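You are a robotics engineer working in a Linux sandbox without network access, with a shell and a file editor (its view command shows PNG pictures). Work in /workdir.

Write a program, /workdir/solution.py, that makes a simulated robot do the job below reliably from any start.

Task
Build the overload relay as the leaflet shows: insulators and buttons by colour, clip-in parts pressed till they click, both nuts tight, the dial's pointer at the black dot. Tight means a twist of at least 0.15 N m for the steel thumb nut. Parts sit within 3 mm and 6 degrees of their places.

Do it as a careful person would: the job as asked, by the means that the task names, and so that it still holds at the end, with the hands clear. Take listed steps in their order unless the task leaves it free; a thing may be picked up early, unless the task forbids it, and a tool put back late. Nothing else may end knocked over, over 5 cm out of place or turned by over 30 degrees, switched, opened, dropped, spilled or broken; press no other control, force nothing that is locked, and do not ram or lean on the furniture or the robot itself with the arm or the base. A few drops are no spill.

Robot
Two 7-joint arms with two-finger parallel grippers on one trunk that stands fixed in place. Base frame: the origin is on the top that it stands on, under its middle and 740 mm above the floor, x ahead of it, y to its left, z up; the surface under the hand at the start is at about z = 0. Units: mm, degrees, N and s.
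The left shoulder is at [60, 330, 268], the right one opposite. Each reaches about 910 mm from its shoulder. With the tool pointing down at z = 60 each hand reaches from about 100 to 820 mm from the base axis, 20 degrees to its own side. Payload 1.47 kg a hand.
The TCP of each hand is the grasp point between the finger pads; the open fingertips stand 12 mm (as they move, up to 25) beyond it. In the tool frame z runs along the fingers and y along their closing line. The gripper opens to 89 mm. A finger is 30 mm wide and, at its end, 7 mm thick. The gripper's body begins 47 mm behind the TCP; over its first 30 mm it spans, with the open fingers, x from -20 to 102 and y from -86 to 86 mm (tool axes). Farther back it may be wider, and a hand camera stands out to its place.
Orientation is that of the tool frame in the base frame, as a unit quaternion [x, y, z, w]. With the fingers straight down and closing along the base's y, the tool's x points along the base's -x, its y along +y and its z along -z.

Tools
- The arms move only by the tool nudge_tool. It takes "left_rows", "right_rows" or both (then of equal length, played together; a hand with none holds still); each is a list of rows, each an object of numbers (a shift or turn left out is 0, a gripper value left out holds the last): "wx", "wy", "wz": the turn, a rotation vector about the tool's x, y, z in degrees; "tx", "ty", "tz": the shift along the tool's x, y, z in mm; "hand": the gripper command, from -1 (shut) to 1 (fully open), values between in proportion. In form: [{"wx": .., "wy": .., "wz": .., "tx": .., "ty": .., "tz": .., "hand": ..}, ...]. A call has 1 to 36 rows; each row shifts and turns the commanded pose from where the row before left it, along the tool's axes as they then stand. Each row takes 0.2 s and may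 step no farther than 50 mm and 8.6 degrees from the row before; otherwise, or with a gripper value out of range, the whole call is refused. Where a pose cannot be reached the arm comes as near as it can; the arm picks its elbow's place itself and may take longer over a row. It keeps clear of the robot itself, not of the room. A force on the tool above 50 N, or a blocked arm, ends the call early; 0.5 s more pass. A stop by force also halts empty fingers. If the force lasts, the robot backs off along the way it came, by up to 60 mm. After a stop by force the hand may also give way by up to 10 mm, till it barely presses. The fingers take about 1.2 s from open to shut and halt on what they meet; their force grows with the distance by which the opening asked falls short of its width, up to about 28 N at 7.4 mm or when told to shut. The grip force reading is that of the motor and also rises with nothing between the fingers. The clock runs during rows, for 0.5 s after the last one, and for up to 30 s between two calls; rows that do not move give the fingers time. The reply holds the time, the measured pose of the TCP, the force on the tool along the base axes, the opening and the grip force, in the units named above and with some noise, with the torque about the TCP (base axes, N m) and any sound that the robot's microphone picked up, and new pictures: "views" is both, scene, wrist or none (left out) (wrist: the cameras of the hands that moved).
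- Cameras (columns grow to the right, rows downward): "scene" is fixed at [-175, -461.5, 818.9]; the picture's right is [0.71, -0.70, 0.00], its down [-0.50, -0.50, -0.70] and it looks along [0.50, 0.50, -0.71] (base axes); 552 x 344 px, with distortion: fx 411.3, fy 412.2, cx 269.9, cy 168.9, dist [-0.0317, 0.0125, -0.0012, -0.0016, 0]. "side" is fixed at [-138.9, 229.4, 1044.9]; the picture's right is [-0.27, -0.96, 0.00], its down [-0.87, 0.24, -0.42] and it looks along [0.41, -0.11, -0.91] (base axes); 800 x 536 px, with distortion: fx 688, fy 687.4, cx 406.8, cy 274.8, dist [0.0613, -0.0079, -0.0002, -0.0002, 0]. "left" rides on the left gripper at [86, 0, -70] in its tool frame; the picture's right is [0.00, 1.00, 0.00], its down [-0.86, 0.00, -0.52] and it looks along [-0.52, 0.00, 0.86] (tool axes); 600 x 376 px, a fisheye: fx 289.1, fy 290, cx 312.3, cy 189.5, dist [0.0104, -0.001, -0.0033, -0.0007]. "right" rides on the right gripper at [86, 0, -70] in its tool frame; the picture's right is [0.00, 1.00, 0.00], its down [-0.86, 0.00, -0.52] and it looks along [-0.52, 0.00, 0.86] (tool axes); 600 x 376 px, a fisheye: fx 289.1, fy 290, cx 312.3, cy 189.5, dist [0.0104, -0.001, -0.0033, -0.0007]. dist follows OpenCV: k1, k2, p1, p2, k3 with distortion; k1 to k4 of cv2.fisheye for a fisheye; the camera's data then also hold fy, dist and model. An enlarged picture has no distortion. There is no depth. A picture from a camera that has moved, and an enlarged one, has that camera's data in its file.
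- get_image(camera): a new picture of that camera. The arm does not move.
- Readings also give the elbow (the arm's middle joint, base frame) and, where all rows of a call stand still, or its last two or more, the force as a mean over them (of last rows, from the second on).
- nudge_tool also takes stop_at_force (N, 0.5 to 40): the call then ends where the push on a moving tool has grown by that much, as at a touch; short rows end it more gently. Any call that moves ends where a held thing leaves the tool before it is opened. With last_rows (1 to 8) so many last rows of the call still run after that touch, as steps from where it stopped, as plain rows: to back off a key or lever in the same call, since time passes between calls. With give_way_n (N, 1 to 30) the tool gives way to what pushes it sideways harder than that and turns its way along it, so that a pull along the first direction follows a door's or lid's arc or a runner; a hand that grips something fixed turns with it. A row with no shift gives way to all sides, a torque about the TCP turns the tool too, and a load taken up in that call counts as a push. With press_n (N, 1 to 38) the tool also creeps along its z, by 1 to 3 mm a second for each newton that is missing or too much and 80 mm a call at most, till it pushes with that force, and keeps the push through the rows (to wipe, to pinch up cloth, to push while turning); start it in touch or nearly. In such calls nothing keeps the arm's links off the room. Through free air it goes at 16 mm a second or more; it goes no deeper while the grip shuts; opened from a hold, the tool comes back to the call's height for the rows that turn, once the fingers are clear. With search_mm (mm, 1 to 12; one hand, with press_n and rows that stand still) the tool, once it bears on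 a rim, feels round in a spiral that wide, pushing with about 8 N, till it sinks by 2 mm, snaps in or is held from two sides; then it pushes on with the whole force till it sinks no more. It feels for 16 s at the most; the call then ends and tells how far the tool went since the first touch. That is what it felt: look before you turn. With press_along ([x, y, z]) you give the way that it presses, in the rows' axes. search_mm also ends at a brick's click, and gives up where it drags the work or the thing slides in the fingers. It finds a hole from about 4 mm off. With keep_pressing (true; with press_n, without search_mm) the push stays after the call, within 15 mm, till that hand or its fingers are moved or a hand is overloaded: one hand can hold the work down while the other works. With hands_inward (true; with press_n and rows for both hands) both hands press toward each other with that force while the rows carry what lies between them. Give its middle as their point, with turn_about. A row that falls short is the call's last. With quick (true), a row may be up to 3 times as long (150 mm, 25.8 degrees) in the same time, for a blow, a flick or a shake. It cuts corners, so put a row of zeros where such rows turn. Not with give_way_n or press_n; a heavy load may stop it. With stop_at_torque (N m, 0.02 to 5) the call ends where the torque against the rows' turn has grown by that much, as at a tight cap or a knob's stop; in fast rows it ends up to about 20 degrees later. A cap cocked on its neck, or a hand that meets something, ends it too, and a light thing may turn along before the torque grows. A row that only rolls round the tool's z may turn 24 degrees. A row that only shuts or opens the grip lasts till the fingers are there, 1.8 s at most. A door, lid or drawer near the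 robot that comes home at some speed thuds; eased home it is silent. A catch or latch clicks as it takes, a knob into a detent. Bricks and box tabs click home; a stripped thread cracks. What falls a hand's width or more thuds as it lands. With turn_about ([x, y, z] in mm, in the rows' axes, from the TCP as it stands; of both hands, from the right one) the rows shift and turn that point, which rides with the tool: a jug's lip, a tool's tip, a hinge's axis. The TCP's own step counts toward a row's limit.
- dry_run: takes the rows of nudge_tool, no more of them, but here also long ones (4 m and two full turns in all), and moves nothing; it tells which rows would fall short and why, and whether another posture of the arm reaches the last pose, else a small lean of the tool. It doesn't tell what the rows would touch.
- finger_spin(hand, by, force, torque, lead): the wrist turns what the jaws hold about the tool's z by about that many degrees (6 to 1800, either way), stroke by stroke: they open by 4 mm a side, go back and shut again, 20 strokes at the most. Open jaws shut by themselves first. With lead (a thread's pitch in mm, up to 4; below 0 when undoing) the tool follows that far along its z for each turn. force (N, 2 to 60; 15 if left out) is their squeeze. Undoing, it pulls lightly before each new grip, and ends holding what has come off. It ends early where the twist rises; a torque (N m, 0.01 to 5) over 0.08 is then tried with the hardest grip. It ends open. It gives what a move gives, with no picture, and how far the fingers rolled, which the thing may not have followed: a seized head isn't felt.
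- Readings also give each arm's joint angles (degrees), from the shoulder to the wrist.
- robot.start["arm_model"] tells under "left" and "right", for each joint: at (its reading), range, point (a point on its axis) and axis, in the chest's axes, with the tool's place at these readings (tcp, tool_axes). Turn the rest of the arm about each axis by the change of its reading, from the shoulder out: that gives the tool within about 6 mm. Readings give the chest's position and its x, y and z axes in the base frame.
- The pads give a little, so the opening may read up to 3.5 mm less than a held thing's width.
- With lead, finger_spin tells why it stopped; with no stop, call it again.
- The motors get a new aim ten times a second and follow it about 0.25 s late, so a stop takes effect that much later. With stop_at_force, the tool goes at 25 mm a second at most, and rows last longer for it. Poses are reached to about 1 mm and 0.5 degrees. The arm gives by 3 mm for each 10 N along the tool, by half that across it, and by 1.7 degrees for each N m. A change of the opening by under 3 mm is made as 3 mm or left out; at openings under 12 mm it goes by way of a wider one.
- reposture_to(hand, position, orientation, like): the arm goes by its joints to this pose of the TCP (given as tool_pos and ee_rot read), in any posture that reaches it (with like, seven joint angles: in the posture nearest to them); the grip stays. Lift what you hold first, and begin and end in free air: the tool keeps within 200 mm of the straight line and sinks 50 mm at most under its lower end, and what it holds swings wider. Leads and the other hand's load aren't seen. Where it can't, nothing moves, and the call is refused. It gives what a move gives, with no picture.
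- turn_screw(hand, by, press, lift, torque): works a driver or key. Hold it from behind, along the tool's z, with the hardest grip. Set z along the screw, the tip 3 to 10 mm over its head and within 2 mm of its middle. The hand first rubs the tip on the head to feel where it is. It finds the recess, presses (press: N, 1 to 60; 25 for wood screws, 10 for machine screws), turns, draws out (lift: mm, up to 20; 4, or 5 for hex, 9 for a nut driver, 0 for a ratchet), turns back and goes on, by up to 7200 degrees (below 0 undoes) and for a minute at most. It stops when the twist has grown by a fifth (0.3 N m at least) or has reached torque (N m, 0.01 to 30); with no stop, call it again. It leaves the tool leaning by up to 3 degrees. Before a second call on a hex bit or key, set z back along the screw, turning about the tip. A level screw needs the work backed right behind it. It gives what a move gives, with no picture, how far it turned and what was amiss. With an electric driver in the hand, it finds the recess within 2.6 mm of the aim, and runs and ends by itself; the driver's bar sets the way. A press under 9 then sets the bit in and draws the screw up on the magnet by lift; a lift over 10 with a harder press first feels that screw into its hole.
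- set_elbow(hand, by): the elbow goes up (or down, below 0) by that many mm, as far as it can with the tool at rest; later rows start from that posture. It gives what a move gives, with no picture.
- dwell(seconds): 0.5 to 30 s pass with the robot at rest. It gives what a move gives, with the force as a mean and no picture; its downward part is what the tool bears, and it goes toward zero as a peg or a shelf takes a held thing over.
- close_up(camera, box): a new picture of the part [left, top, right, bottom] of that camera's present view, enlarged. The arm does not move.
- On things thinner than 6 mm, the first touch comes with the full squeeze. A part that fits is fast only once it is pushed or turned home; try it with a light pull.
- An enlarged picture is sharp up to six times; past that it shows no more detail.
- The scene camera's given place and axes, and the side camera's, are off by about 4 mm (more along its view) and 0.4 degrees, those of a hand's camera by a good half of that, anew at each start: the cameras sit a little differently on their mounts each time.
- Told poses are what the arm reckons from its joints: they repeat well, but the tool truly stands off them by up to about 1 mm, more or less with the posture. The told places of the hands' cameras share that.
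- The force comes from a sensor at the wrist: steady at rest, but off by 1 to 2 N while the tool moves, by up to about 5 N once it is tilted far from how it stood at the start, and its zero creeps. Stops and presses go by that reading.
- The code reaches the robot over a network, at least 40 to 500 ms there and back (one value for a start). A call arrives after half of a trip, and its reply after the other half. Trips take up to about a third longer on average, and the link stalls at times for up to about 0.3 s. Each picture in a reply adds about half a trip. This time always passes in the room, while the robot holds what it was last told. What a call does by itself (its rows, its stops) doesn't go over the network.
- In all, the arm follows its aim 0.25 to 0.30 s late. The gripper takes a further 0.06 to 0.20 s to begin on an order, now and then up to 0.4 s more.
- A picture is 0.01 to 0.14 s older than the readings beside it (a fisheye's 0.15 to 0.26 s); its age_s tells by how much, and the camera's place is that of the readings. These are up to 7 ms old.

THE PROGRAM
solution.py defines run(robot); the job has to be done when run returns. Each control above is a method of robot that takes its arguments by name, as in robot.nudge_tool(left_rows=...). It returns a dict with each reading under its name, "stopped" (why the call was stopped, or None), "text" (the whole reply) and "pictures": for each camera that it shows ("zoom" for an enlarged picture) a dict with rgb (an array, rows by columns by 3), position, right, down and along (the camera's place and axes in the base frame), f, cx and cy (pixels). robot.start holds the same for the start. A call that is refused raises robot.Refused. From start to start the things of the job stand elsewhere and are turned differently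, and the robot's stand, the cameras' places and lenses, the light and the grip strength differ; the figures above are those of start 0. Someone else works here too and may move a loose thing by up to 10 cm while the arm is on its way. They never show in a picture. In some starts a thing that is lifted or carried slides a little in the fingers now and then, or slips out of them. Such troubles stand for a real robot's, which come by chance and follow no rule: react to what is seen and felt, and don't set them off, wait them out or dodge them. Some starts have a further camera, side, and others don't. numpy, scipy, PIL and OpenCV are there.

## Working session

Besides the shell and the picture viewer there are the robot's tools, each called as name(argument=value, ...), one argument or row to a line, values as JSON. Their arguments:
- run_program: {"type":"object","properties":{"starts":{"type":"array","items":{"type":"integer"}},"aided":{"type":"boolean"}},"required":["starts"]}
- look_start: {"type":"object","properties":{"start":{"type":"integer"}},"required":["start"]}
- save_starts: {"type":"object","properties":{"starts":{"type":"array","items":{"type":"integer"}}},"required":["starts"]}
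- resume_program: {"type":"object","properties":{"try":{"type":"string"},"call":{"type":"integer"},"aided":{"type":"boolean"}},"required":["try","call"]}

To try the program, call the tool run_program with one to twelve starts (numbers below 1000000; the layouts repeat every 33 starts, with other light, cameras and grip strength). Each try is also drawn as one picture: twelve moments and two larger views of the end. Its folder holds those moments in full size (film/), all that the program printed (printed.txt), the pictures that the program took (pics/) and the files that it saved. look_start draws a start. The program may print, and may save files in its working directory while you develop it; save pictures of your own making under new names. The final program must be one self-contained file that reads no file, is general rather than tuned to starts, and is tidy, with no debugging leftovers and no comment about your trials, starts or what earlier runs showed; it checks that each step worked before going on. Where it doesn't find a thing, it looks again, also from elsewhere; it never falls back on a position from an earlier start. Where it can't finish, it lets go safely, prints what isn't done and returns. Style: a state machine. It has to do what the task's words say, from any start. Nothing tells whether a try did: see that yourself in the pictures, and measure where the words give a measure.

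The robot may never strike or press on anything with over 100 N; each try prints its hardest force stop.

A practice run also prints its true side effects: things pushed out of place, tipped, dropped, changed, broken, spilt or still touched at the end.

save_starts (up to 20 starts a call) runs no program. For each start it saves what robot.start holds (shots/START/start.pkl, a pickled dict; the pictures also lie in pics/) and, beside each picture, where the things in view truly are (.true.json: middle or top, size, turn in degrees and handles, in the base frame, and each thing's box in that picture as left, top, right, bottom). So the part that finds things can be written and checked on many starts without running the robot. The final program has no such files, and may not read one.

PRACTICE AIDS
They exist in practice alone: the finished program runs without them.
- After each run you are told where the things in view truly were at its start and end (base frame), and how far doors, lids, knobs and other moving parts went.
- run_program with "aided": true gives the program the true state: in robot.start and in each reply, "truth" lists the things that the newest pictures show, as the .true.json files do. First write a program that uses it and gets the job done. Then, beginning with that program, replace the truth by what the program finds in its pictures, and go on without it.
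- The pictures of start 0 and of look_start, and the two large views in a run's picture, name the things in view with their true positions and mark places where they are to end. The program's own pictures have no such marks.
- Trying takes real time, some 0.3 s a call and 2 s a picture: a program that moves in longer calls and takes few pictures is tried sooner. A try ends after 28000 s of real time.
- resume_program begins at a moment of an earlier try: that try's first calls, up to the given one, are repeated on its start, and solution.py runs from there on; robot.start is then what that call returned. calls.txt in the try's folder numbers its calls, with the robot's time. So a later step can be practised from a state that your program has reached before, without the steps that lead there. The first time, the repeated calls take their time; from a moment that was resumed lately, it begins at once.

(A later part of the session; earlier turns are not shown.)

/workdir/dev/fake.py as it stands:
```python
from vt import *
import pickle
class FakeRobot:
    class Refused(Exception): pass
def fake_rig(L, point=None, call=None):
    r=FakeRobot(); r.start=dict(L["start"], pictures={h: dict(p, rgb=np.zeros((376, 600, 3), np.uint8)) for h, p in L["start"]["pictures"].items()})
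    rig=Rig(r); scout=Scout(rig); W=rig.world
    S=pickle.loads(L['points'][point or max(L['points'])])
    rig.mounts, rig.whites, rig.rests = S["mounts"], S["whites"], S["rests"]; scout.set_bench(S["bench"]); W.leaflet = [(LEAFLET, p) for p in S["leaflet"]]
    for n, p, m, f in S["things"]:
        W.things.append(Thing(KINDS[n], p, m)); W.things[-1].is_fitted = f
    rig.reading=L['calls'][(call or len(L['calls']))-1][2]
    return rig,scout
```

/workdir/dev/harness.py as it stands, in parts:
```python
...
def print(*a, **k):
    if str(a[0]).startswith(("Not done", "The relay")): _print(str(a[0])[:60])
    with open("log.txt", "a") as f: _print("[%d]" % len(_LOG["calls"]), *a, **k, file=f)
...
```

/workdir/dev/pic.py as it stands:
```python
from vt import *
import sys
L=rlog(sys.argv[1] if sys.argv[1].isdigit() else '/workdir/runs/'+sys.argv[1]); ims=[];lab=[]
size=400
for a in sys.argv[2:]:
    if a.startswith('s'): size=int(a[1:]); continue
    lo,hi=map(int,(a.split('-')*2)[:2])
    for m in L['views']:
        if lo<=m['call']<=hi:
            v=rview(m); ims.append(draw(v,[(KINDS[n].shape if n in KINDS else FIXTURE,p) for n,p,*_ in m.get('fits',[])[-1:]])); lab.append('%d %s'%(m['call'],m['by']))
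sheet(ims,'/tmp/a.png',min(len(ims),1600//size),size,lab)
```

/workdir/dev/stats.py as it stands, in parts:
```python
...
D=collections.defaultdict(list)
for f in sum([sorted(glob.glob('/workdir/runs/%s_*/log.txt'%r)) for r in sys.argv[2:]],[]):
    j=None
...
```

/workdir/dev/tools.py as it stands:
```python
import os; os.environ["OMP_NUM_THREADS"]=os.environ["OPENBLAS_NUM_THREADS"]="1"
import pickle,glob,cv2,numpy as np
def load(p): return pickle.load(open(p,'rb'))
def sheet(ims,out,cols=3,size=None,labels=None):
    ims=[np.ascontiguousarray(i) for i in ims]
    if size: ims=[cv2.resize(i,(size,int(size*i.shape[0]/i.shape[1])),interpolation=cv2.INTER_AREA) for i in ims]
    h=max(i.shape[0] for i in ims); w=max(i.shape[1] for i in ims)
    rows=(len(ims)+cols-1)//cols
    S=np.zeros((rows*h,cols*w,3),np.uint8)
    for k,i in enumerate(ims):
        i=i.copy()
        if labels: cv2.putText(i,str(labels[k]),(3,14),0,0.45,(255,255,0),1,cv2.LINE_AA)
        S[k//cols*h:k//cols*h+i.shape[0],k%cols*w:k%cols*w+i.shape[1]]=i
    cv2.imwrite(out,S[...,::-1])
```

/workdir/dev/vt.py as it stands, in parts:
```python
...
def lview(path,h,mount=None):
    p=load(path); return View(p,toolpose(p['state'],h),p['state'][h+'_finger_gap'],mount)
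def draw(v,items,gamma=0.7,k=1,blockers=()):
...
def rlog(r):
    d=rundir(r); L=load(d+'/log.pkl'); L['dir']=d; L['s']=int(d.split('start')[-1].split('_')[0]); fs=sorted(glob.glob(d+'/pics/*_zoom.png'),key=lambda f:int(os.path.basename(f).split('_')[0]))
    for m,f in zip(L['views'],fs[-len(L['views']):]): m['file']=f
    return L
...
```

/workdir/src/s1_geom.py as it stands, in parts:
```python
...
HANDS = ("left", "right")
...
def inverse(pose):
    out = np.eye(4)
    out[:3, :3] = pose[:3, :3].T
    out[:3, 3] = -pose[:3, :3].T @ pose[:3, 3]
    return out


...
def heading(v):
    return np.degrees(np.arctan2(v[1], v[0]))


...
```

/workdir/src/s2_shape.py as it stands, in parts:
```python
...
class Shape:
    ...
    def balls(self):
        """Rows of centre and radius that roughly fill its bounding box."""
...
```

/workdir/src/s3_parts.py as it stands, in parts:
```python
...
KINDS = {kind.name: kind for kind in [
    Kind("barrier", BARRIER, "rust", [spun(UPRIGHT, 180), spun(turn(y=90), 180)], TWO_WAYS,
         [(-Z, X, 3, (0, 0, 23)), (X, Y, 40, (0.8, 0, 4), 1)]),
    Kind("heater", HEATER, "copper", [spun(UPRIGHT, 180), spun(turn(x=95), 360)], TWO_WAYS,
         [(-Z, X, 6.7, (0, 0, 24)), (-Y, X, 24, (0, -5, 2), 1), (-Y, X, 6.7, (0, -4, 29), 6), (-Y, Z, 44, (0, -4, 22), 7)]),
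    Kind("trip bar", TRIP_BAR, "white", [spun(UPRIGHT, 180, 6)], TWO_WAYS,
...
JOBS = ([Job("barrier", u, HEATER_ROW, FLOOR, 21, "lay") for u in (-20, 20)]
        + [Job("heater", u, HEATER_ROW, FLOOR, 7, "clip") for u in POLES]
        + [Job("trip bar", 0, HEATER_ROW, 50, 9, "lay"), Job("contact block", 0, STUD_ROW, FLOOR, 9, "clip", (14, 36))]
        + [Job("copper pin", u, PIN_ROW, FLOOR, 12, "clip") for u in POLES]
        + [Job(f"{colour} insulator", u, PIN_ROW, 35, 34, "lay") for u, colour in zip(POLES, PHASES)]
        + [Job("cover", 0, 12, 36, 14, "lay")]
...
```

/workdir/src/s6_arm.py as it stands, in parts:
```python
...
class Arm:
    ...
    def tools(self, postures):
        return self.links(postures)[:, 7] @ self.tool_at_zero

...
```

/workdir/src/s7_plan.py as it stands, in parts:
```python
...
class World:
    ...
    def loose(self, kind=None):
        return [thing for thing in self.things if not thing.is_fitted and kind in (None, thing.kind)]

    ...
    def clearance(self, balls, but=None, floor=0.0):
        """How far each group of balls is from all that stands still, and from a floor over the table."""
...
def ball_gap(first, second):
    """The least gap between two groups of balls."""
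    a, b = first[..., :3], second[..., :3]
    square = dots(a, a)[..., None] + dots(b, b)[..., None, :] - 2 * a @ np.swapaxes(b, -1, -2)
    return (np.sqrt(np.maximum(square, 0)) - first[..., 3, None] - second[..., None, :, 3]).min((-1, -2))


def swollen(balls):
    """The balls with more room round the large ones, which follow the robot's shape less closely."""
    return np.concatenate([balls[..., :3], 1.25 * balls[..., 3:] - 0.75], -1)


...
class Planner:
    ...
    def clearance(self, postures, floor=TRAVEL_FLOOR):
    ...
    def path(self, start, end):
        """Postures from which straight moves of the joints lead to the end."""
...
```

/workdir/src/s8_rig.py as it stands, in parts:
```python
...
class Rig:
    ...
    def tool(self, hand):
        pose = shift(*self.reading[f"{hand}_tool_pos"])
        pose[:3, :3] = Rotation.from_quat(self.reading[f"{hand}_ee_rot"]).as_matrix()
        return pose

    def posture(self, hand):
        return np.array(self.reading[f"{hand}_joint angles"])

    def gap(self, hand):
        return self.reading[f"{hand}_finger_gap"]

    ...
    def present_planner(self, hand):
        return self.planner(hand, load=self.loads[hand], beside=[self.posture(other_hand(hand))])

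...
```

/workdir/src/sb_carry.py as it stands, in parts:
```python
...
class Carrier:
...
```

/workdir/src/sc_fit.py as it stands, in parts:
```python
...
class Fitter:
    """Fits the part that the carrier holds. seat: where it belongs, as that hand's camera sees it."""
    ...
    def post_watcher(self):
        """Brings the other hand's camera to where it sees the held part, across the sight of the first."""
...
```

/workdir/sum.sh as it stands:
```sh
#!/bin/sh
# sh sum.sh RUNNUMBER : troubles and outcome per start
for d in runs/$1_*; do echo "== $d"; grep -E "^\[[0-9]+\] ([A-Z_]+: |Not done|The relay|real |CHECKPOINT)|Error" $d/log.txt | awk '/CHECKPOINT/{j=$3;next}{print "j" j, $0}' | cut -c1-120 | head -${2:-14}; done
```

```bash
cd /workdir/dev && cat > t25.py <<'E'
from fake import *
L=rlog('/workdir/runs/028_start102'); rig,scout=fake_rig(L,None,331)
W=rig.world
print(W.bench[:3,3],heading(W.bench[:,0]))
for h in HANDS: print(h,rig.posture(h),rig.tool(h)[:3,3],rig.gap(h))
m=[m for m in L['views'] if m['call']==331][0]; h=m['hand']; pose=max(m['fits'],key=lambda f:f[3])[1]
c=Carrier(rig); k=KINDS['heater']
t=[t for t in W.loose(k)][0]; W.things.remove(t)
c.hand,c.thing,c.hold=h,t,k.holds[0]; rig.loads[h]=(k.shape,inverse(m['tool'])@pose); c.grasp=inverse(rig.loads[h][1])
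f=Fitter(rig,c,JOBS[4])
print(rig.rests)
def so(hand,p,o):
    pl=rig.present_planner(hand)
    print(hand,p.round(),rig.arms[hand].tools(p[None])[0].round(2),pl.clearance(np.array([rig.posture(hand),p])))
    print(pl.path(rig.posture(hand),p))
rig.swing_open=so
f.post_watcher()
E
python t25.py
```

```text
[ 239.38343969 -161.84829202   -9.96289015] -86.65242304849409Traceback (most recent call last):
  File "/workdir/dev/t25.py", line 5, in <module>
    for h in HANDS: print(h,rig.posture(h),rig.tool(h)[:3,3],rig.gap(h))
                            ~~~~~~~~~~~^^^
  File "/workdir/src/s8_rig.py", line 38, in posture
    return np.array(self.reading[f"{hand}_joint angles"])
                    ~~~~~~~~~~~~^^^^^^^^^^^^^^^^^^^^^^^^
KeyError: 'left_joint angles'
```

View /workdir/runs/028_start102/film.png

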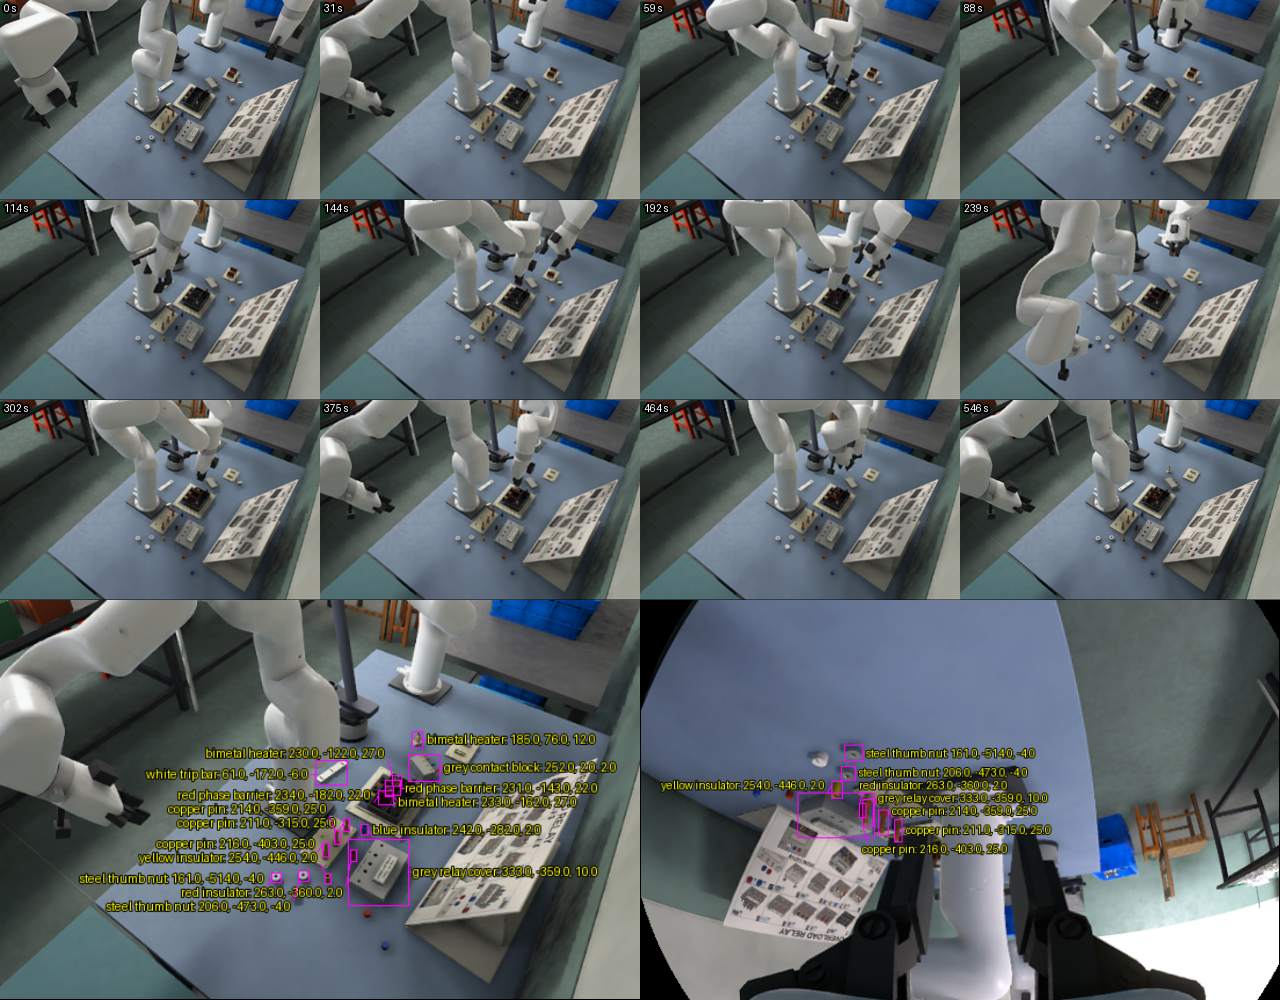

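```bash
cd /workdir/dev && sed -i 's/fake_rig(L,None,331)/fake_rig(L,None,330)/' t25.py && python t25.py
```

```text
[ 239.38343969 -161.84829202   -9.96289015] -86.65242304849409
left [  68.8   22.5    3.2  102.6   -1.2   54.9 -104.2] [ 236.9 -202.7  138.2] 6.0
right [-103.6    5.8   -6.5  112.3    0.4   94.9   -0.3] [ -59.  -659.3  213.1] 32.1
{'left': array([-65., -52.,   0., 136.,   0.,  96.,   0.]), 'right': array([-110.,    6.,    0.,  112.,    0.,   95.,    0.])}
right [ 17.  -3.   0. 126.   7.  81.  15.] [[   0.91    0.     -0.42  373.46]
 [  -0.     -1.      0.   -202.19]
 [  -0.42    0.     -0.91  187.95]
 [   0.      0.      0.      1.  ]] [32.40816412 39.80945394]Traceback (most recent call last):
  File "/workdir/dev/t25.py", line 17, in <module>
    f.post_watcher()
    ~~~~~~~~~~~~~~^^
  File "/workdir/src/sc_fit.py", line 78, in post_watcher
    rig.swing_open(watcher, outlook, WIDEST)
    ~~~~~~~~~~~~~~^^^^^^^^^^^^^^^^^^^^^^^^^^
  File "/workdir/dev/t25.py", line 15, in so
    print(pl.path(rig.posture(hand),p))
          ~~~~~~~^^^^^^^^^^^^^^^^^^^^^
  File "/workdir/src/s7_plan.py", line 217, in path
    raise OutOfReach("no free way for the arm")
vt.OutOfReach: no free way for the arm
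```

```bash
cd /workdir && sh sum.sh 028 6 | grep -v "real\|The relay"; sed -n '/CHECKPOINT 1$/,$p' runs/028_start110/log.txt | cut -c1-150 | head -50
```

```text
== runs/028_start102
j4 [331] AIM: no free way for the arm
j4 [333] AIM: no free way for the arm
j4 [335] AIM: no free way for the arm
j4 [337] AIM: no free way for the arm
j4 [339] AIM: no free way for the arm
j4 [341] AIM: no free way for the arm
== runs/028_start103
j17 [1112] PICK: the left hand fell short
j17 [1130] PICK: the left hand fell short
j17 [1146] PICK: the left hand fell short
== runs/028_start106
j10 [555] PICK: the red insulator is not where it was
j15 [861] PICK: the left hand was stopped on its way
== runs/028_start107
j0 [100] PICK: the left hand was stopped on its way
j11 [713] PICK: the left hand fell short
j12 [769] PICK: the blue insulator is not where it was
== runs/028_start108
== runs/028_start109
== runs/028_start110
j0 [79] AIM: the right arm was stopped on its way
j0 [97] PICK: the barrier is not where it was
j0 [110] PICK: the barrier is not where it was
j0 [124] PICK: the barrier is not where it was
j1 [206] PICK: no hand can take the barrier
j1 [214] PICK: no hand can take the barrier
== runs/028_start111
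== runs/028_start113
== runs/028_start114
j1 [111] PICK: the right hand was stopped on its way
j15 [942] AIM: the left arm was stopped on its way
j15 [1083] SEARCH: no thumb nut is to be seen
j15 [1204] SEARCH: no thumb nut is to be seen
j15 [1334] SEARCH: no thumb nut is to be seen
j15 [1336] Not done: thumb nut, red button, blue button, dial
== runs/028_start115
j1 [121] PICK: the left hand was stopped on its way
j2 [186] PICK: the heater is not where it was
j13 [838] INSERT: the cover does not go in
== runs/028_start99
j2 [164] PICK: the heater is not where it was
[195] CHECKPOINT 1
[202] found barrier [363.2 -58.1  -8.7] 1.0
[206] CHECKPOINT 1
[206] PICK: no hand can take the barrier
[206]    text: None None
[211] found barrier [362.7 -57.7  -8.9] 1.0
[214] CHECKPOINT 1
[214] PICK: no hand can take the barrier
[214]    text: None None
[217] found barrier [362.7 -57.7  -8.9] 1.0
[219] CHECKPOINT 1
[219] PICK: no hand can take the barrier
[219]    text: None None
[222] found barrier [362.7 -57.8  -8.9] 1.0
[224] CHECKPOINT 1
[224] PICK: no hand can take the barrier
[224]    text: None None
[227] found barrier [362.7 -57.7  -8.9] 1.0
[231] CHECKPOINT 1
[231] PICK: no hand can take the barrier
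[231]    text: None None
[234] found barrier [362.7 -57.8  -8.9] 1.0
[237] CHECKPOINT 1
[237] PICK: no hand can take the barrier
[237]    text: None None
[240] found barrier [362.7 -57.7  -9. ] 1.0
[242] CHECKPOINT 1
[242] PICK: no hand can take the barrier
[242]    text: None None
[245] found barrier [362.7 -57.8  -8.9] 1.0
[248] CHECKPOINT 1
[248] PICK: no hand can take the barrier
[248]    text: None None
[251] found barrier [362.7 -57.7  -8.9] 1.0
[253] CHECKPOINT 1
[253] PICK: no hand can take the barrier
[253]    text: None None
[256] found barrier [362.7 -57.7  -8.9] 1.0
[257] CHECKPOINT 1
[257] PICK: no hand can take the barrier
[257]    text: None None
[260] found barrier [362.7 -57.7  -8.9] 1.0
[262] CHECKPOINT 1
[262] PICK: no hand can take the barrier
[262]    text: None None
[264] Not done: barrier, heater, heater, heater, trip bar, contact block, copper pin, copper pin, copper pin, red insulator, yellow insulator, blue in
[264] real 454 s, cpu 86 s, calls 264, pictures 116
```

```bash
cd /workdir && sed -n '/CHECKPOINT 0$/,/CHECKPOINT 1$/p' runs/028_start110/log.txt | cut -c1-150 | head -40; cd dev; python pic.py 028_start110 s400 96-98 109-111 123-125 200-203
```

```text
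[60] CHECKPOINT 0
[60] pick barrier right 3 0.0 17 [  65.   49.    0.   63.   -0.   68. -112.]
[70]   seen [0.9  0.99 0.93] [0.16 0.14]
[73]   seen [0.93 0.99 0.85] [0.31 0.14]
[75]   gap 2.9 3
[78]   in hand 1 1 [1.0] [-0.08 -0.44 -0.04] [ 0.1 -0.2  0.1]
[79] AIM: the right arm was stopped on its way
[79]    text: stopped (right hand): the held thing left the tool; the commanded pose is now the measured one None
[85] forget barrier [343. 241.  15.] 1.0
[86] found barrier [337.8 262.4  -0.7] 0.65
[90] CHECKPOINT 0
[90] pick barrier right 40 1.0 54 [ 64.  42.   0.  80.  -0.  58. -25.]
[94]   seen [0.6  1.   0.61] [2.71 3.79]
[97]   seen [0.57 1.   0.61] [0.62 1.1 ]
[97] PICK: the barrier is not where it was
[97]    text: None None
[103] found barrier [337.6 263.2  -0.7] 0.59
[106] CHECKPOINT 0
[106] pick barrier right 40 1.0 54 [ 65.  42.  -0.  80.   0.  59. 156.]
[110]   seen [0.51 0.93 0.59] [2.19 4.7 ]
[110] PICK: the barrier is not where it was
[110]    text: None None
[116] found barrier [337.4 262.5  -0.6] 0.61
[117] CHECKPOINT 0
[117] pick barrier left 40 1.0 54 [ 16. -22.  -0. 164.  -0.  38. -77.]
[124]   seen [0.56 0.96 0.6 ] [1.46 0.95]
[124] PICK: the barrier is not where it was
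[124]    text: None None
[130] found barrier [336.8 262.1  -0.6] 0.75
[132] CHECKPOINT 0
[132] pick barrier left 40 1.0 54 [ 16. -22.   0. 164.   0.  38. 103.]
[136]   seen [0.58 1.   0.63] [1.91 2.14]
[139]   seen [0.56 1.   0.62] [0.46 0.9 ]
[141]   gap 40.6 40
[145]   in hand 1 36 [0.51] [ 2.22 -1.51 -4.03] [ -0.  -14.3  -0.6]
[150]   in hand 1 36 [0.62] [-0.16 -0.06  0.03] [ 0.1 -2.1 -0.1]
[150] pass [  68.  -49.  -10.  163. -153.  -13.  112.] [116. -66.  -0. 164. 130. -47. -51.] [160.  24. 239.]
[156]   offered 1 0.82 [-0.71  0.56 -0.22] [-0.4  1.7 -0.1]
[159]   offered 1 0.94 [0.02 0.58 0.85] [-0.  0. -0.]
[161]   gap 2.9 3
```

View /tmp/a.png

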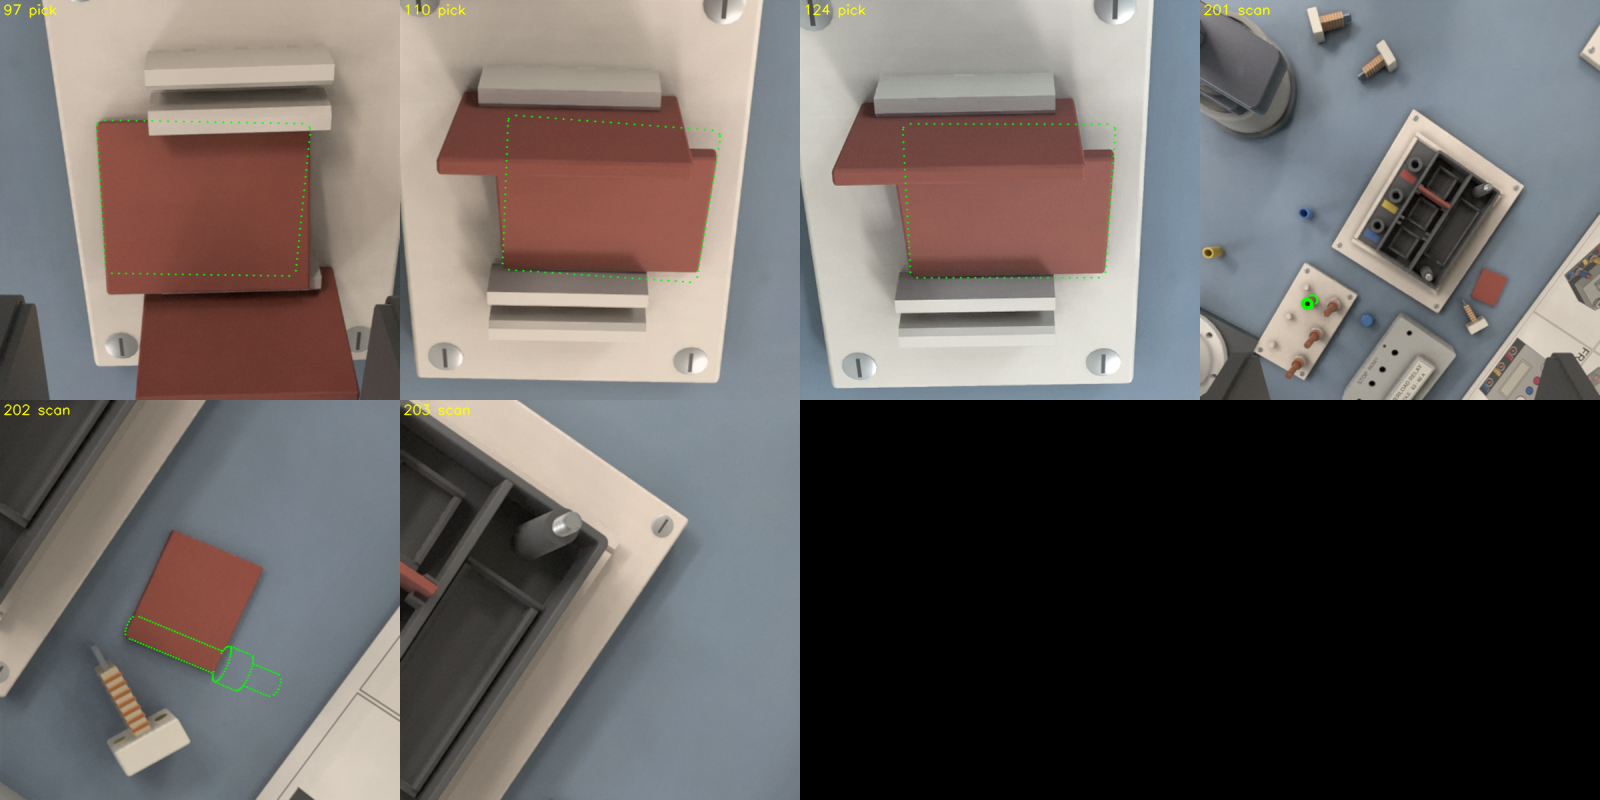

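```bash
cd /workdir && grep -B6 -A1 "fell short" runs/028_start103/log.txt | cut -c1-150 | head -24;  grep -A8 "1146\]" runs/028_start103/log.txt | cut -c1-150 | tail -7; cd dev; python - <<'E'
from vt import *
for r,c in (('028_start103',1112),('028_start107',713)):
    L=load('/workdir/runs/'+r+'/log.pkl')
    for i in range(c-2,c+1):
        n,k,R,_=L['calls'][i-1]
        if n=='close_up': continue
        print(i,n,len(k.get('left_rows',[])),R['left_tool_pos'],R['left_joint angles'],R['right_joint angles'],[l for l in R['text'].split('\n') if 'short' in l or 'meet' in l])
E
```

```text
[1097]   fixture left 0.95 [-0.19 -0.4   0.46] 0.86 [ 0.38  0.08 -0.02] [-0.1  -0.03 -0.23]
[1098]   fixture right 0.96 [-0.46 -0.09  0.19] 0.89 [ 0.17 -0.02  0.01] [-0.15 -0.03 -0.17]
[1100]   seated 1 0.86 [ 0.05 -0.09  0.29] [0.1 0.1 0.6]
[1100] CHECKPOINT 17
[1100] pick blue button left 14.9 0.0 28.9 [ 100.   25.   -0.   85.    0.   70. -140.]
[1108]   seen [0.91 1.   1.  ] [0.21 0.4 ]
[1112] PICK: the left hand fell short
[1112]    text: None None
[1120] found blue button [ -48.1 -255.5    5.9] 0.74
[1120] CHECKPOINT 17
[1120] pick blue button left 14.9 0.0 28.9 [100.  25.  -0.  85.   0.  70. -80.]
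[1124]   seen [0.91 1.   1.  ] [0.29 0.24]
[1128]   seen [0.93 0.99 1.  ] [0.24 1.  ]
[1130] PICK: the left hand fell short
[1130]    text: None None
[1138] found blue button [ -48.4 -255.4    5.9] 0.75
[1138] CHECKPOINT 17
[1138] pick blue button left 14.9 0.0 28.9 [101.  25.   0.  85.  -0.  70. -95.]
[1142]   seen [0.91 1.   1.  ] [0.13 0.32]
[1146] PICK: the left hand fell short
[1146]    text: None None
[1154] CHECKPOINT 17
[1154] pick blue button left 14.9 0.0 28.9 [ 101.   25.    0.   85.   -0.   70. -155.]
[1158]   seen [0.91 1.   1.  ] [0.16 0.36]
[1162]   seen [0.9  0.99 1.  ] [0.26 1.53]
[1164]   gap 14.4 14.9
[1167]   in hand 1 1 [0.9] [-0.73 -0.4   0.46] [ 0.2 -0.6  0.2]
[1175]   in hand 1 1 [0.84] [0.15 0.47 0.3 ] [ 0.  -0.2  0. ]
1110 nudge_tool 24 [-48.0, -255.7, 203.7] [97.0, 25.4, 4.3, 87.3, -2.0, 67.2, -138.3] [-150.1, -52.3, -2.6, 136.1, -2.1, 96.0, 3.2] ['left hand out of reach, approached as far as the arm can: row 1 (row 1: the arm would meet the other arm; short by 3.0 mm and 0.0 degrees)']
1111 nudge_tool 36 [-47.9, -255.7, 203.7] [97.0, 25.4, 4.3, 87.3, -2.0, 67.2, -138.3] [-150.1, -52.3, -2.6, 136.1, -2.1, 96.0, 3.2] ['left hand out of reach, approached as far as the arm can: row 1 (row 1: the arm would meet the other arm; short by 3.0 mm and 0.0 degrees)']
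1112 nudge_tool 18 [-47.9, -255.7, 203.7] [97.0, 25.4, 4.3, 87.3, -2.0, 67.2, -138.3] [-150.1, -52.3, -2.6, 136.1, -2.1, 96.0, 3.2] ['left hand out of reach, approached as far as the arm can: row 1 (row 1: the arm would meet the other arm; short by 3.0 mm and 0.0 degrees)']
711 nudge_tool 23 [138.8, -225.3, 201.1] [80.0, 18.2, 2.3, 98.1, -0.9, 63.2, 112.5] [-135.9, 6.0, -9.4, 112.0, 0.6, 95.0, -0.7] ['left hand out of reach, approached as far as the arm can: row 1 (row 1: the arm would meet the other arm; short by 3.0 mm and 0.0 degrees)']
712 nudge_tool 36 [138.8, -225.3, 201.1] [80.0, 18.3, 2.3, 98.1, -0.9, 63.2, 112.5] [-135.9, 6.0, -9.4, 112.0, 0.6, 95.0, -0.7] ['left hand out of reach, approached as far as the arm can: row 1 (row 1: the arm would meet the other arm; short by 3.0 mm and 0.0 degrees)']
713 nudge_tool 14 [138.8, -225.3, 201.1] [80.0, 18.3, 2.3, 98.1, -0.9, 63.2, 112.5] [-135.9, 6.0, -9.4, 112.0, 0.6, 95.0, -0.7] ['left hand out of reach, approached as far as the arm can: row 1 (row 1: the arm would meet the other arm; short by 3.0 mm and 0.0 degrees)']
```

```bash
cd /workdir && grep -B22 -A12 "cover does not go" runs/028_start115/log.txt | cut -c1-150
```

```text
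[789]   in hand 2 1 [0.96, 0.96] [ 0.58 -0.11 -0.38] [-0.  -0.5 -0. ]
[790]     corrected [-0.3 -0.9 37.2] [ 0.2 -0.3  0.1] [ 0. -0.  0.] 0.01 gap 12.8  
[791]     touch [-0.4  0.3  0.3] [-0.1 -0.   0.1] [ 0. -0.  1.] 0.01 gap 12.8 stopped in row 14 (left hand): the force on the tool changed by as muc 
[792]     press 5 give [-0.5  0.3  0.3] [-0.2  0.1  0.2] [1. 1. 4.] 0.01 gap 12.8  
[796]   fixture left 0.66 [ 0.02 -0.9   0.82] 0.61 [-0.13  0.05  0.01] [ 0.32 -0.03  0.26]
[797]   fixture right 0.86 [-0.18  0.28  0.78] 0.79 [ 0.16 -0.15  0.01] [ 0.17  0.17 -0.03]
[799]   seated 1 0.88 [-0.23  0.29  0.16] [0.3 0.1 0.1]
[799] CHECKPOINT 13
[799] pick cover right 26 0.0 40 [ -9.  -3.  -0. 139.   0.  44. -59.]
[809]   seen [0.86 1.   0.96] [0.77 0.08]
[812]   seen [0.85 1.   0.98] [0.21 0.02]
[814]   gap 26.0 26
[817]   in hand 1 1 [0.88] [ 0.   -1.52  0.01] [-0.1 -0.1  0.1]
[821]   in hand 1 1 [0.87] [0.04 0.73 0.18] [-0.  -0.   0.1]
[830]   fixture left 0.93 [-0.37 -0.15  0.75] 0.73 [0.09 0.02 0.03] [0.13 0.2  0.12]
[831]   fixture right 0.95 [0.28 0.19 0.04] 0.73 [ 0.49 -0.41  0.  ] [-0.   -0.03 -0.2 ]
[833]   in hand 2 1 [0.82, 0.88] [-0.07 -0.46 -0.03] [ 0.  -0.2  0.1]
[834]     corrected [ 0.2  0.3 16.4] [-0.1 -0.1 -0. ] [ 1. -0. -1.] -0.0 gap 26.0  
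[835]     touch [-1.1 -0.  13.1] [-0.2 -0.  -0. ] [ 1. -0.  0.] 0.009 gap 26.0 stopped in row 4 (right hand): the force on the tool changed by as muc 
[836]     press 5 give [-1.1  1.  12.4] [-0.3  0.1 -0. ] [ 1. -1.  4.] -0.011 gap 26.0  
[837]     press 8 sear [ 0.3  1.2 12.5] [-0.2  1.  -0.6] [1. 0. 1.] 0.026 gap 26.0 stopped in row 8 (right hand): it sank and bears again, or is held 
[838]     press 5 give [-0.3  1.6 12.2] [-0.2  1.1 -0.5] [ 0. -1.  4.] 0.023 gap 26.0  
[838] INSERT: the cover does not go in
[838]    text: None None
[847]   in hand 1 1 [0.89] [ 0.11 -0.1   0.23] [ 0.   0.3 -0.2]
[855]   fixture left 0.85 [-0.5  -0.75  0.54] 0.65 [0.14 0.26 0.04] [-0.15  0.13  0.09]
[856]   fixture right 0.96 [0.21 0.13 0.19] 0.9 [0.32 0.05 0.  ] [-0.01 -0.03 -0.37]
[858]   in hand 2 1 [0.83, 0.83] [ 0.04 -0.2  -0.53] [ 0.  -0.2  0.1]
[859]     corrected [-0.2  0.1 16.6] [ 0.1 -0.2 -0.4] [ 1. -0. -0.] 0.0 gap 26.0  
[860]     touch [-1.2  0.8 13.1] [-0.1 -0.   0.2] [ 1. -0.  1.] 0.01 gap 26.0 stopped in row 4 (right hand): the force on the tool changed by as muc 
[861]     press 5 give [-0.9  0.9 12.8] [-0.2  0.1  0.2] [ 0. -0.  4.] -0.021 gap 26.0  
[862]     press 8 sear [0.3 0.3 0.5] [ 1.  -0.1  1.1] [ 1. -0.  1.] 0.008 gap 26.0 stopped in row 8 (right hand): it sank and bears again, or is held 
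[863]     press 5 give [-0.1  0.5  0.5] [ 1.  -0.1  1. ] [-0.  1.  5.] -0.02 gap 26.0  
[867]   fixture left 0.89 [-0.49 -0.67  0.6 ] 0.75 [ 0.29 -0.52  0.02] [0.05 0.15 0.36]
[868]   fixture right 0.91 [0.26 0.08 0.01] 0.68 [ 0.35 -0.31  0.01] [-0.05  0.04  0.14]
```

```bash
cd /workdir/dev && cat > t26.py <<'E'
from fake import *
import glob
for d in sorted(glob.glob('/workdir/runs/02[78]_*')):
    L=load(d+'/log.pkl'); rig=None
    rows=[]
    for i,(n,k,R,_) in enumerate(L['calls']):
        if 'left_joint angles' not in R: continue
        if rig is None: rig,_=fake_rig(L,min(L['points']),i+1)
        rig.reading=R
        if i%1: continue
        a,b=[rig.balls(h,rig.posture(h)) for h in HANDS]
        D=np.linalg.norm(a[:,None,:3]-b[None,:,:3],axis=2)-a[:,None,3]-b[None,:,3]
        ia,ib=np.unravel_index(D.argmin(),D.shape)
        meet='other arm' in R['text']
        if meet or (D.min()<36 and min(ia,ib)<25): rows.append((i+1,meet,round(D.min()),round(ball_gap(swollen(a),swollen(b))),ia,ib))
    print(d[-8:],[tuple(int(x) for x in r) for r in rows][:14])
E
python t26.py
```

```text
_start10 []
_start13 [(515, 0, 33, 18, 4, 54)]
_start16 []
_start17 []
7_start2 [(565, 0, 34, 19, 108, 2), (566, 0, 34, 19, 108, 2), (568, 0, 33, 19, 107, 1), (569, 0, 32, 18, 107, 1), (570, 0, 33, 18, 107, 2), (571, 0, 32, 17, 107, 2), (695, 0, 34, 22, 55, 21), (840, 0, 34, 12, 23, 6), (844, 0, 33, 10, 23, 6), (848, 0, 32, 9, 23, 6), (852, 0, 31, 8, 23, 6), (856, 0, 30, 7, 23, 6), (860, 0, 29, 7, 23, 6), (864, 0, 29, 7, 23, 6)]
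7_start5 [(1172, 0, 32, 10, 23, 6)]
start102 [(19, 0, 34, 19, 109, 4), (20, 0, 34, 19, 109, 4)]
start103 [(532, 0, 30, 8, 24, 6), (693, 0, 35, 24, 25, 0), (694, 0, 35, 24, 25, 0), (696, 0, 30, 19, 25, 0), (697, 0, 32, 20, 25, 0), (1105, 0, 35, 19, 107, 3), (1106, 0, 35, 19, 107, 3), (1107, 0, 35, 19, 107, 3), (1109, 1, 26, 10, 107, 3), (1110, 1, 26, 10, 107, 3), (1111, 1, 26, 10, 107, 3), (1112, 1, 26, 10, 107, 3), (1113, 0, 26, 10, 107, 3), (1114, 0, 35, 19, 107, 3)]
start106 [(667, 0, 32, 10, 23, 6), (832, 0, 29, 13, 106, 3), (833, 0, 30, 15, 106, 2), (834, 0, 30, 15, 106, 2), (836, 0, 30, 16, 105, 1), (837, 0, 29, 14, 105, 1), (838, 0, 28, 13, 105, 2), (839, 0, 28, 13, 105, 2), (841, 0, 34, 18, 106, 3)]
start107 [(291, 0, 30, 15, 2, 105), (292, 0, 28, 13, 2, 106), (293, 0, 29, 14, 2, 106), (294, 0, 29, 14, 2, 106), (296, 0, 29, 14, 1, 105), (297, 0, 27, 13, 1, 105), (298, 0, 26, 11, 2, 105), (299, 0, 26, 11, 2, 105), (301, 0, 29, 13, 3, 106), (710, 1, 24, 8, 107, 3), (711, 1, 25, 9, 107, 3), (712, 1, 24, 8, 107, 3), (713, 1, 24, 8, 107, 3), (714, 0, 24, 8, 107, 3)]
start108 [(207, 0, 28, 16, 5, 84), (265, 0, 35, 20, 2, 84), (266, 0, 35, 20, 2, 84), (942, 0, 33, 18, 105, 2), (943, 0, 33, 18, 105, 2), (944, 0, 33, 18, 105, 2), (946, 0, 35, 21, 105, 1), (947, 0, 35, 21, 105, 1), (949, 0, 35, 20, 105, 1), (950, 0, 35, 20, 105, 1), (951, 0, 33, 18, 105, 2), (952, 0, 33, 18, 105, 2)]
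start109 [(859, 0, 26, 15, 69, 17)]
start110 []
start111 [(396, 0, 34, 19, 2, 107), (397, 0, 34, 19, 2, 107), (399, 0, 35, 20, 2, 108), (400, 0, 35, 20, 2, 107), (404, 0, 34, 19, 2, 107), (405, 0, 34, 19, 2, 107), (407, 0, 30, 14, 3, 108), (711, 0, 33, 23, 59, 23)]
start113 [(730, 0, 32, 21, 57, 23), (794, 0, 27, 12, 54, 7), (795, 0, 28, 13, 54, 7), (797, 0, 25, 7, 108, 3), (798, 0, 32, 11, 107, 1), (799, 0, 32, 11, 107, 1), (801, 0, 31, 8, 107, 1), (802, 0, 31, 8, 23, 3), (803, 0, 29, 11, 107, 2), (804, 0, 29, 11, 107, 2), (995, 0, 30, 11, 24, 5)]
start114 [(613, 0, 32, 17, 107, 2), (614, 0, 33, 18, 107, 2), (615, 0, 33, 18, 107, 2), (617, 0, 31, 15, 108, 2), (618, 0, 32, 15, 108, 2), (620, 0, 31, 14, 107, 1), (621, 0, 32, 14, 107, 1), (622, 0, 31, 16, 107, 2), (623, 0, 31, 16, 107, 2), (657, 0, 34, 23, 25, 0), (658, 0, 35, 24, 25, 0), (660, 0, 31, 20, 25, 0), (661, 0, 31, 19, 25, 0), (805, 0, 35, 10, 21, 3)]
start115 [(686, 0, 36, 20, 108, 3), (690, 0, 34, 19, 107, 2), (691, 0, 34, 19, 107, 2), (693, 0, 36, 21, 107, 1), (694, 0, 36, 21, 107, 1), (695, 0, 36, 20, 108, 3), (696, 0, 35, 19, 108, 3)]
_start99 [(168, 0, 30, 18, 5, 84), (169, 0, 30, 18, 5, 84), (873, 0, 32, 18, 4, 54), (874, 0, 32, 18, 4, 54), (875, 0, 32, 18, 4, 54), (877, 0, 32, 18, 4, 54), (878, 0, 31, 17, 4, 54), (879, 0, 31, 17, 4, 54), (881, 0, 34, 20, 4, 54), (882, 0, 33, 18, 4, 54), (883, 0, 33, 18, 4, 54), (885, 0, 33, 18, 4, 54), (886, 0, 31, 17, 4, 54), (887, 0, 31, 17, 4, 54)]
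```

```bash
cd /workdir/dev && cat > slips.py <<'E'
from vt import *
import glob,sys
for r in sys.argv[1:]:
  for d in sorted(glob.glob('/workdir/runs/%s_*'%r)):
    L=load(d+'/log.pkl'); log=open(d+'/log.txt').read().split('\n')
    for i,(n,k,R,_) in enumerate(L['calls']):
        if 'left the tool' in (R.get('stopped') or ''):
            h='left' if '(left' in R['stopped'] else 'right'
            pk=[l for l in log if '] pick ' in l and int(l[1:l.index(']')])<=i][-1]
            print(d[-8:],i+1,n[:5],' '.join(pk.split()[2:5]),R[h+'_tool_pos'],R[h+'_force'],R[h+'_finger_gap'],R.get('heard'),L['calls'][i+1][2].get('heard'))
E
python slips.py 027 028
```

```text
_start16 457 nudge contact block left [346.9, -104.6, 136.9] [-0.3, -1.0, 0.0] 14.4 None None
start106 861 nudge thumb nut left [360.8, -286.1, 90.9] [0.3, -0.1, 0.4] 0.0 None None
start107 100 nudge barrier left 3 [369.9, 357.5, 101.3] [0.0, 0.3, -0.1] 0.0 None None
start110 79 repos barrier right 3 [329.1, 218.1, 151.3] [0.8, 0.2, 2.0] 0.0 None None
start114 111 nudge barrier right 3 [354.1, 228.5, 113.9] [0.0, -0.5, -0.5] 0.0 None None
start114 942 repos thumb nut left [318.5, -248.0, 129.8] [2.2, 0.9, 0.5] 0.0 None None
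start115 121 nudge barrier left 3 [418.2, 156.0, 124.4] [0.0, 0.1, -0.1] 0.0 None None
```

```bash
cd /workdir && cat > dev/slides.py <<'E'
import glob,sys,re,numpy as np
for r in sys.argv[1:]:
  for d in sorted(glob.glob('/workdir/runs/%s_*'%r)):
    out=[]
    for l in open(d+'/log.txt'):
        if '] pick ' in l: name=' '.join(l.split()[2:4]); n=0
        if 'in hand' in l:
            n+=1
            v=[np.array(x.replace(',',' ').split(),float) for x in re.findall(r'\[([^\]]*)\]',l)[1:]]
            if np.abs(v[1]).max()>2.2 or np.abs(v[2]).max()>7: out.append('%s %s#%d %s %s'%(l.split()[0],name,n,v[1].round(1),v[2][1]))
    print(d[-8:],'; '.join(out))
E
python dev/slides.py 027 028 | cut -c1-420; for s in 106 107 114 115; do grep -A9 "hand was stopped" runs/028_start$s/log.txt | grep -E "found|forget|pick|seen" | cut -c1-100; done
```

```text
_start10 [165] heater left#2 [ 0.5 -0.  -3.1] 4.7
_start13 
_start16 
_start17 
7_start2 
7_start5 
start102 
start103 
start106 [270] heater right#2 [2.1 0.1 2.8] 2.5
start107 [391] heater left#2 [-0.2 -0.   2.2] 3.7
start108 
start109 [165] barrier left#3 [-2.2  0.1  4. ] 0.1; [197] heater left#2 [-0.6  0.2  3.7] 6.4; [222] heater left#4 [2.6 0.2 0.3] -8.8; [230] heater left#5 [-3.1 -0.3  0.8] 6.5; [283] heater right#3 [ 3.1  1.  -3.3] -3.7; [305] heater right#5 [-2.4 -0.2  2.2] 4.4
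start110 [145] barrier left#1 [ 2.2 -1.5 -4. ] -14.3
start111 [1042] red button#1 [-1.6 -0.2  2.4] -0.2
start113 
start114 [378] trip bar#2 [ 0.4 -0.1  2.4] 0.3
start115 [292] heater left#3 [ 1.8  0.  -4.8] -16.9; [303] heater left#4 [-2.4 -0.1  7.1] 9.6
_start99 
[868] found thumb nut [ 323.7 -180.7   -2.4] 0.95
[868] pick thumb nut left 21.3 0.0 35.3 [  63.   29.   -0.  102.    0.   50. -118.]
[872]   seen [0.89 0.96 1.  ] [1.47 0.56]
[875]   seen [0.91 0.95 1.  ] [0.24 1.57]
[107] pick barrier left 3 0.0 17 [  3. -20.   0. 157.   0.  43.   9.]
[111]   seen [0.93 0.99 0.91] [1.06 0.13]
[114]   seen [0.95 0.99 0.86] [0.38 0.04]
[124] forget dial [ 362. -250.    3.] 0.85683835
[126] found dial [ 362.  -250.6    3.5] 0.8
[127] found barrier [356.2 228.   22.5] 0.9
[128] pick barrier right 3 0.0 17 [62. 38. -0. 82.  0. 61. 57.]
[134]   seen [1.   1.   0.96] [1.31 0.43]
[137]   seen [1.   0.99 0.91] [0.16 0.05]
[132] forget heater [271.  67.   8.] 0.7752388404862793
[132] forget heater [219. -27.   8.] 0.8684381
[132] forget red insulator [ 162. -265.   11.] 0.952
[132] forget heater [128. 144.   8.] 0.8478281793026872
[133] found heater [270.1  67.3   7.9] 0.93
[134] found heater [126.3 144.    7.7] 0.94
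[135] found heater [218.3 -26.8   7.8] 0.94
[136] found barrier [413.8 156.3  23.5] 0.99
```

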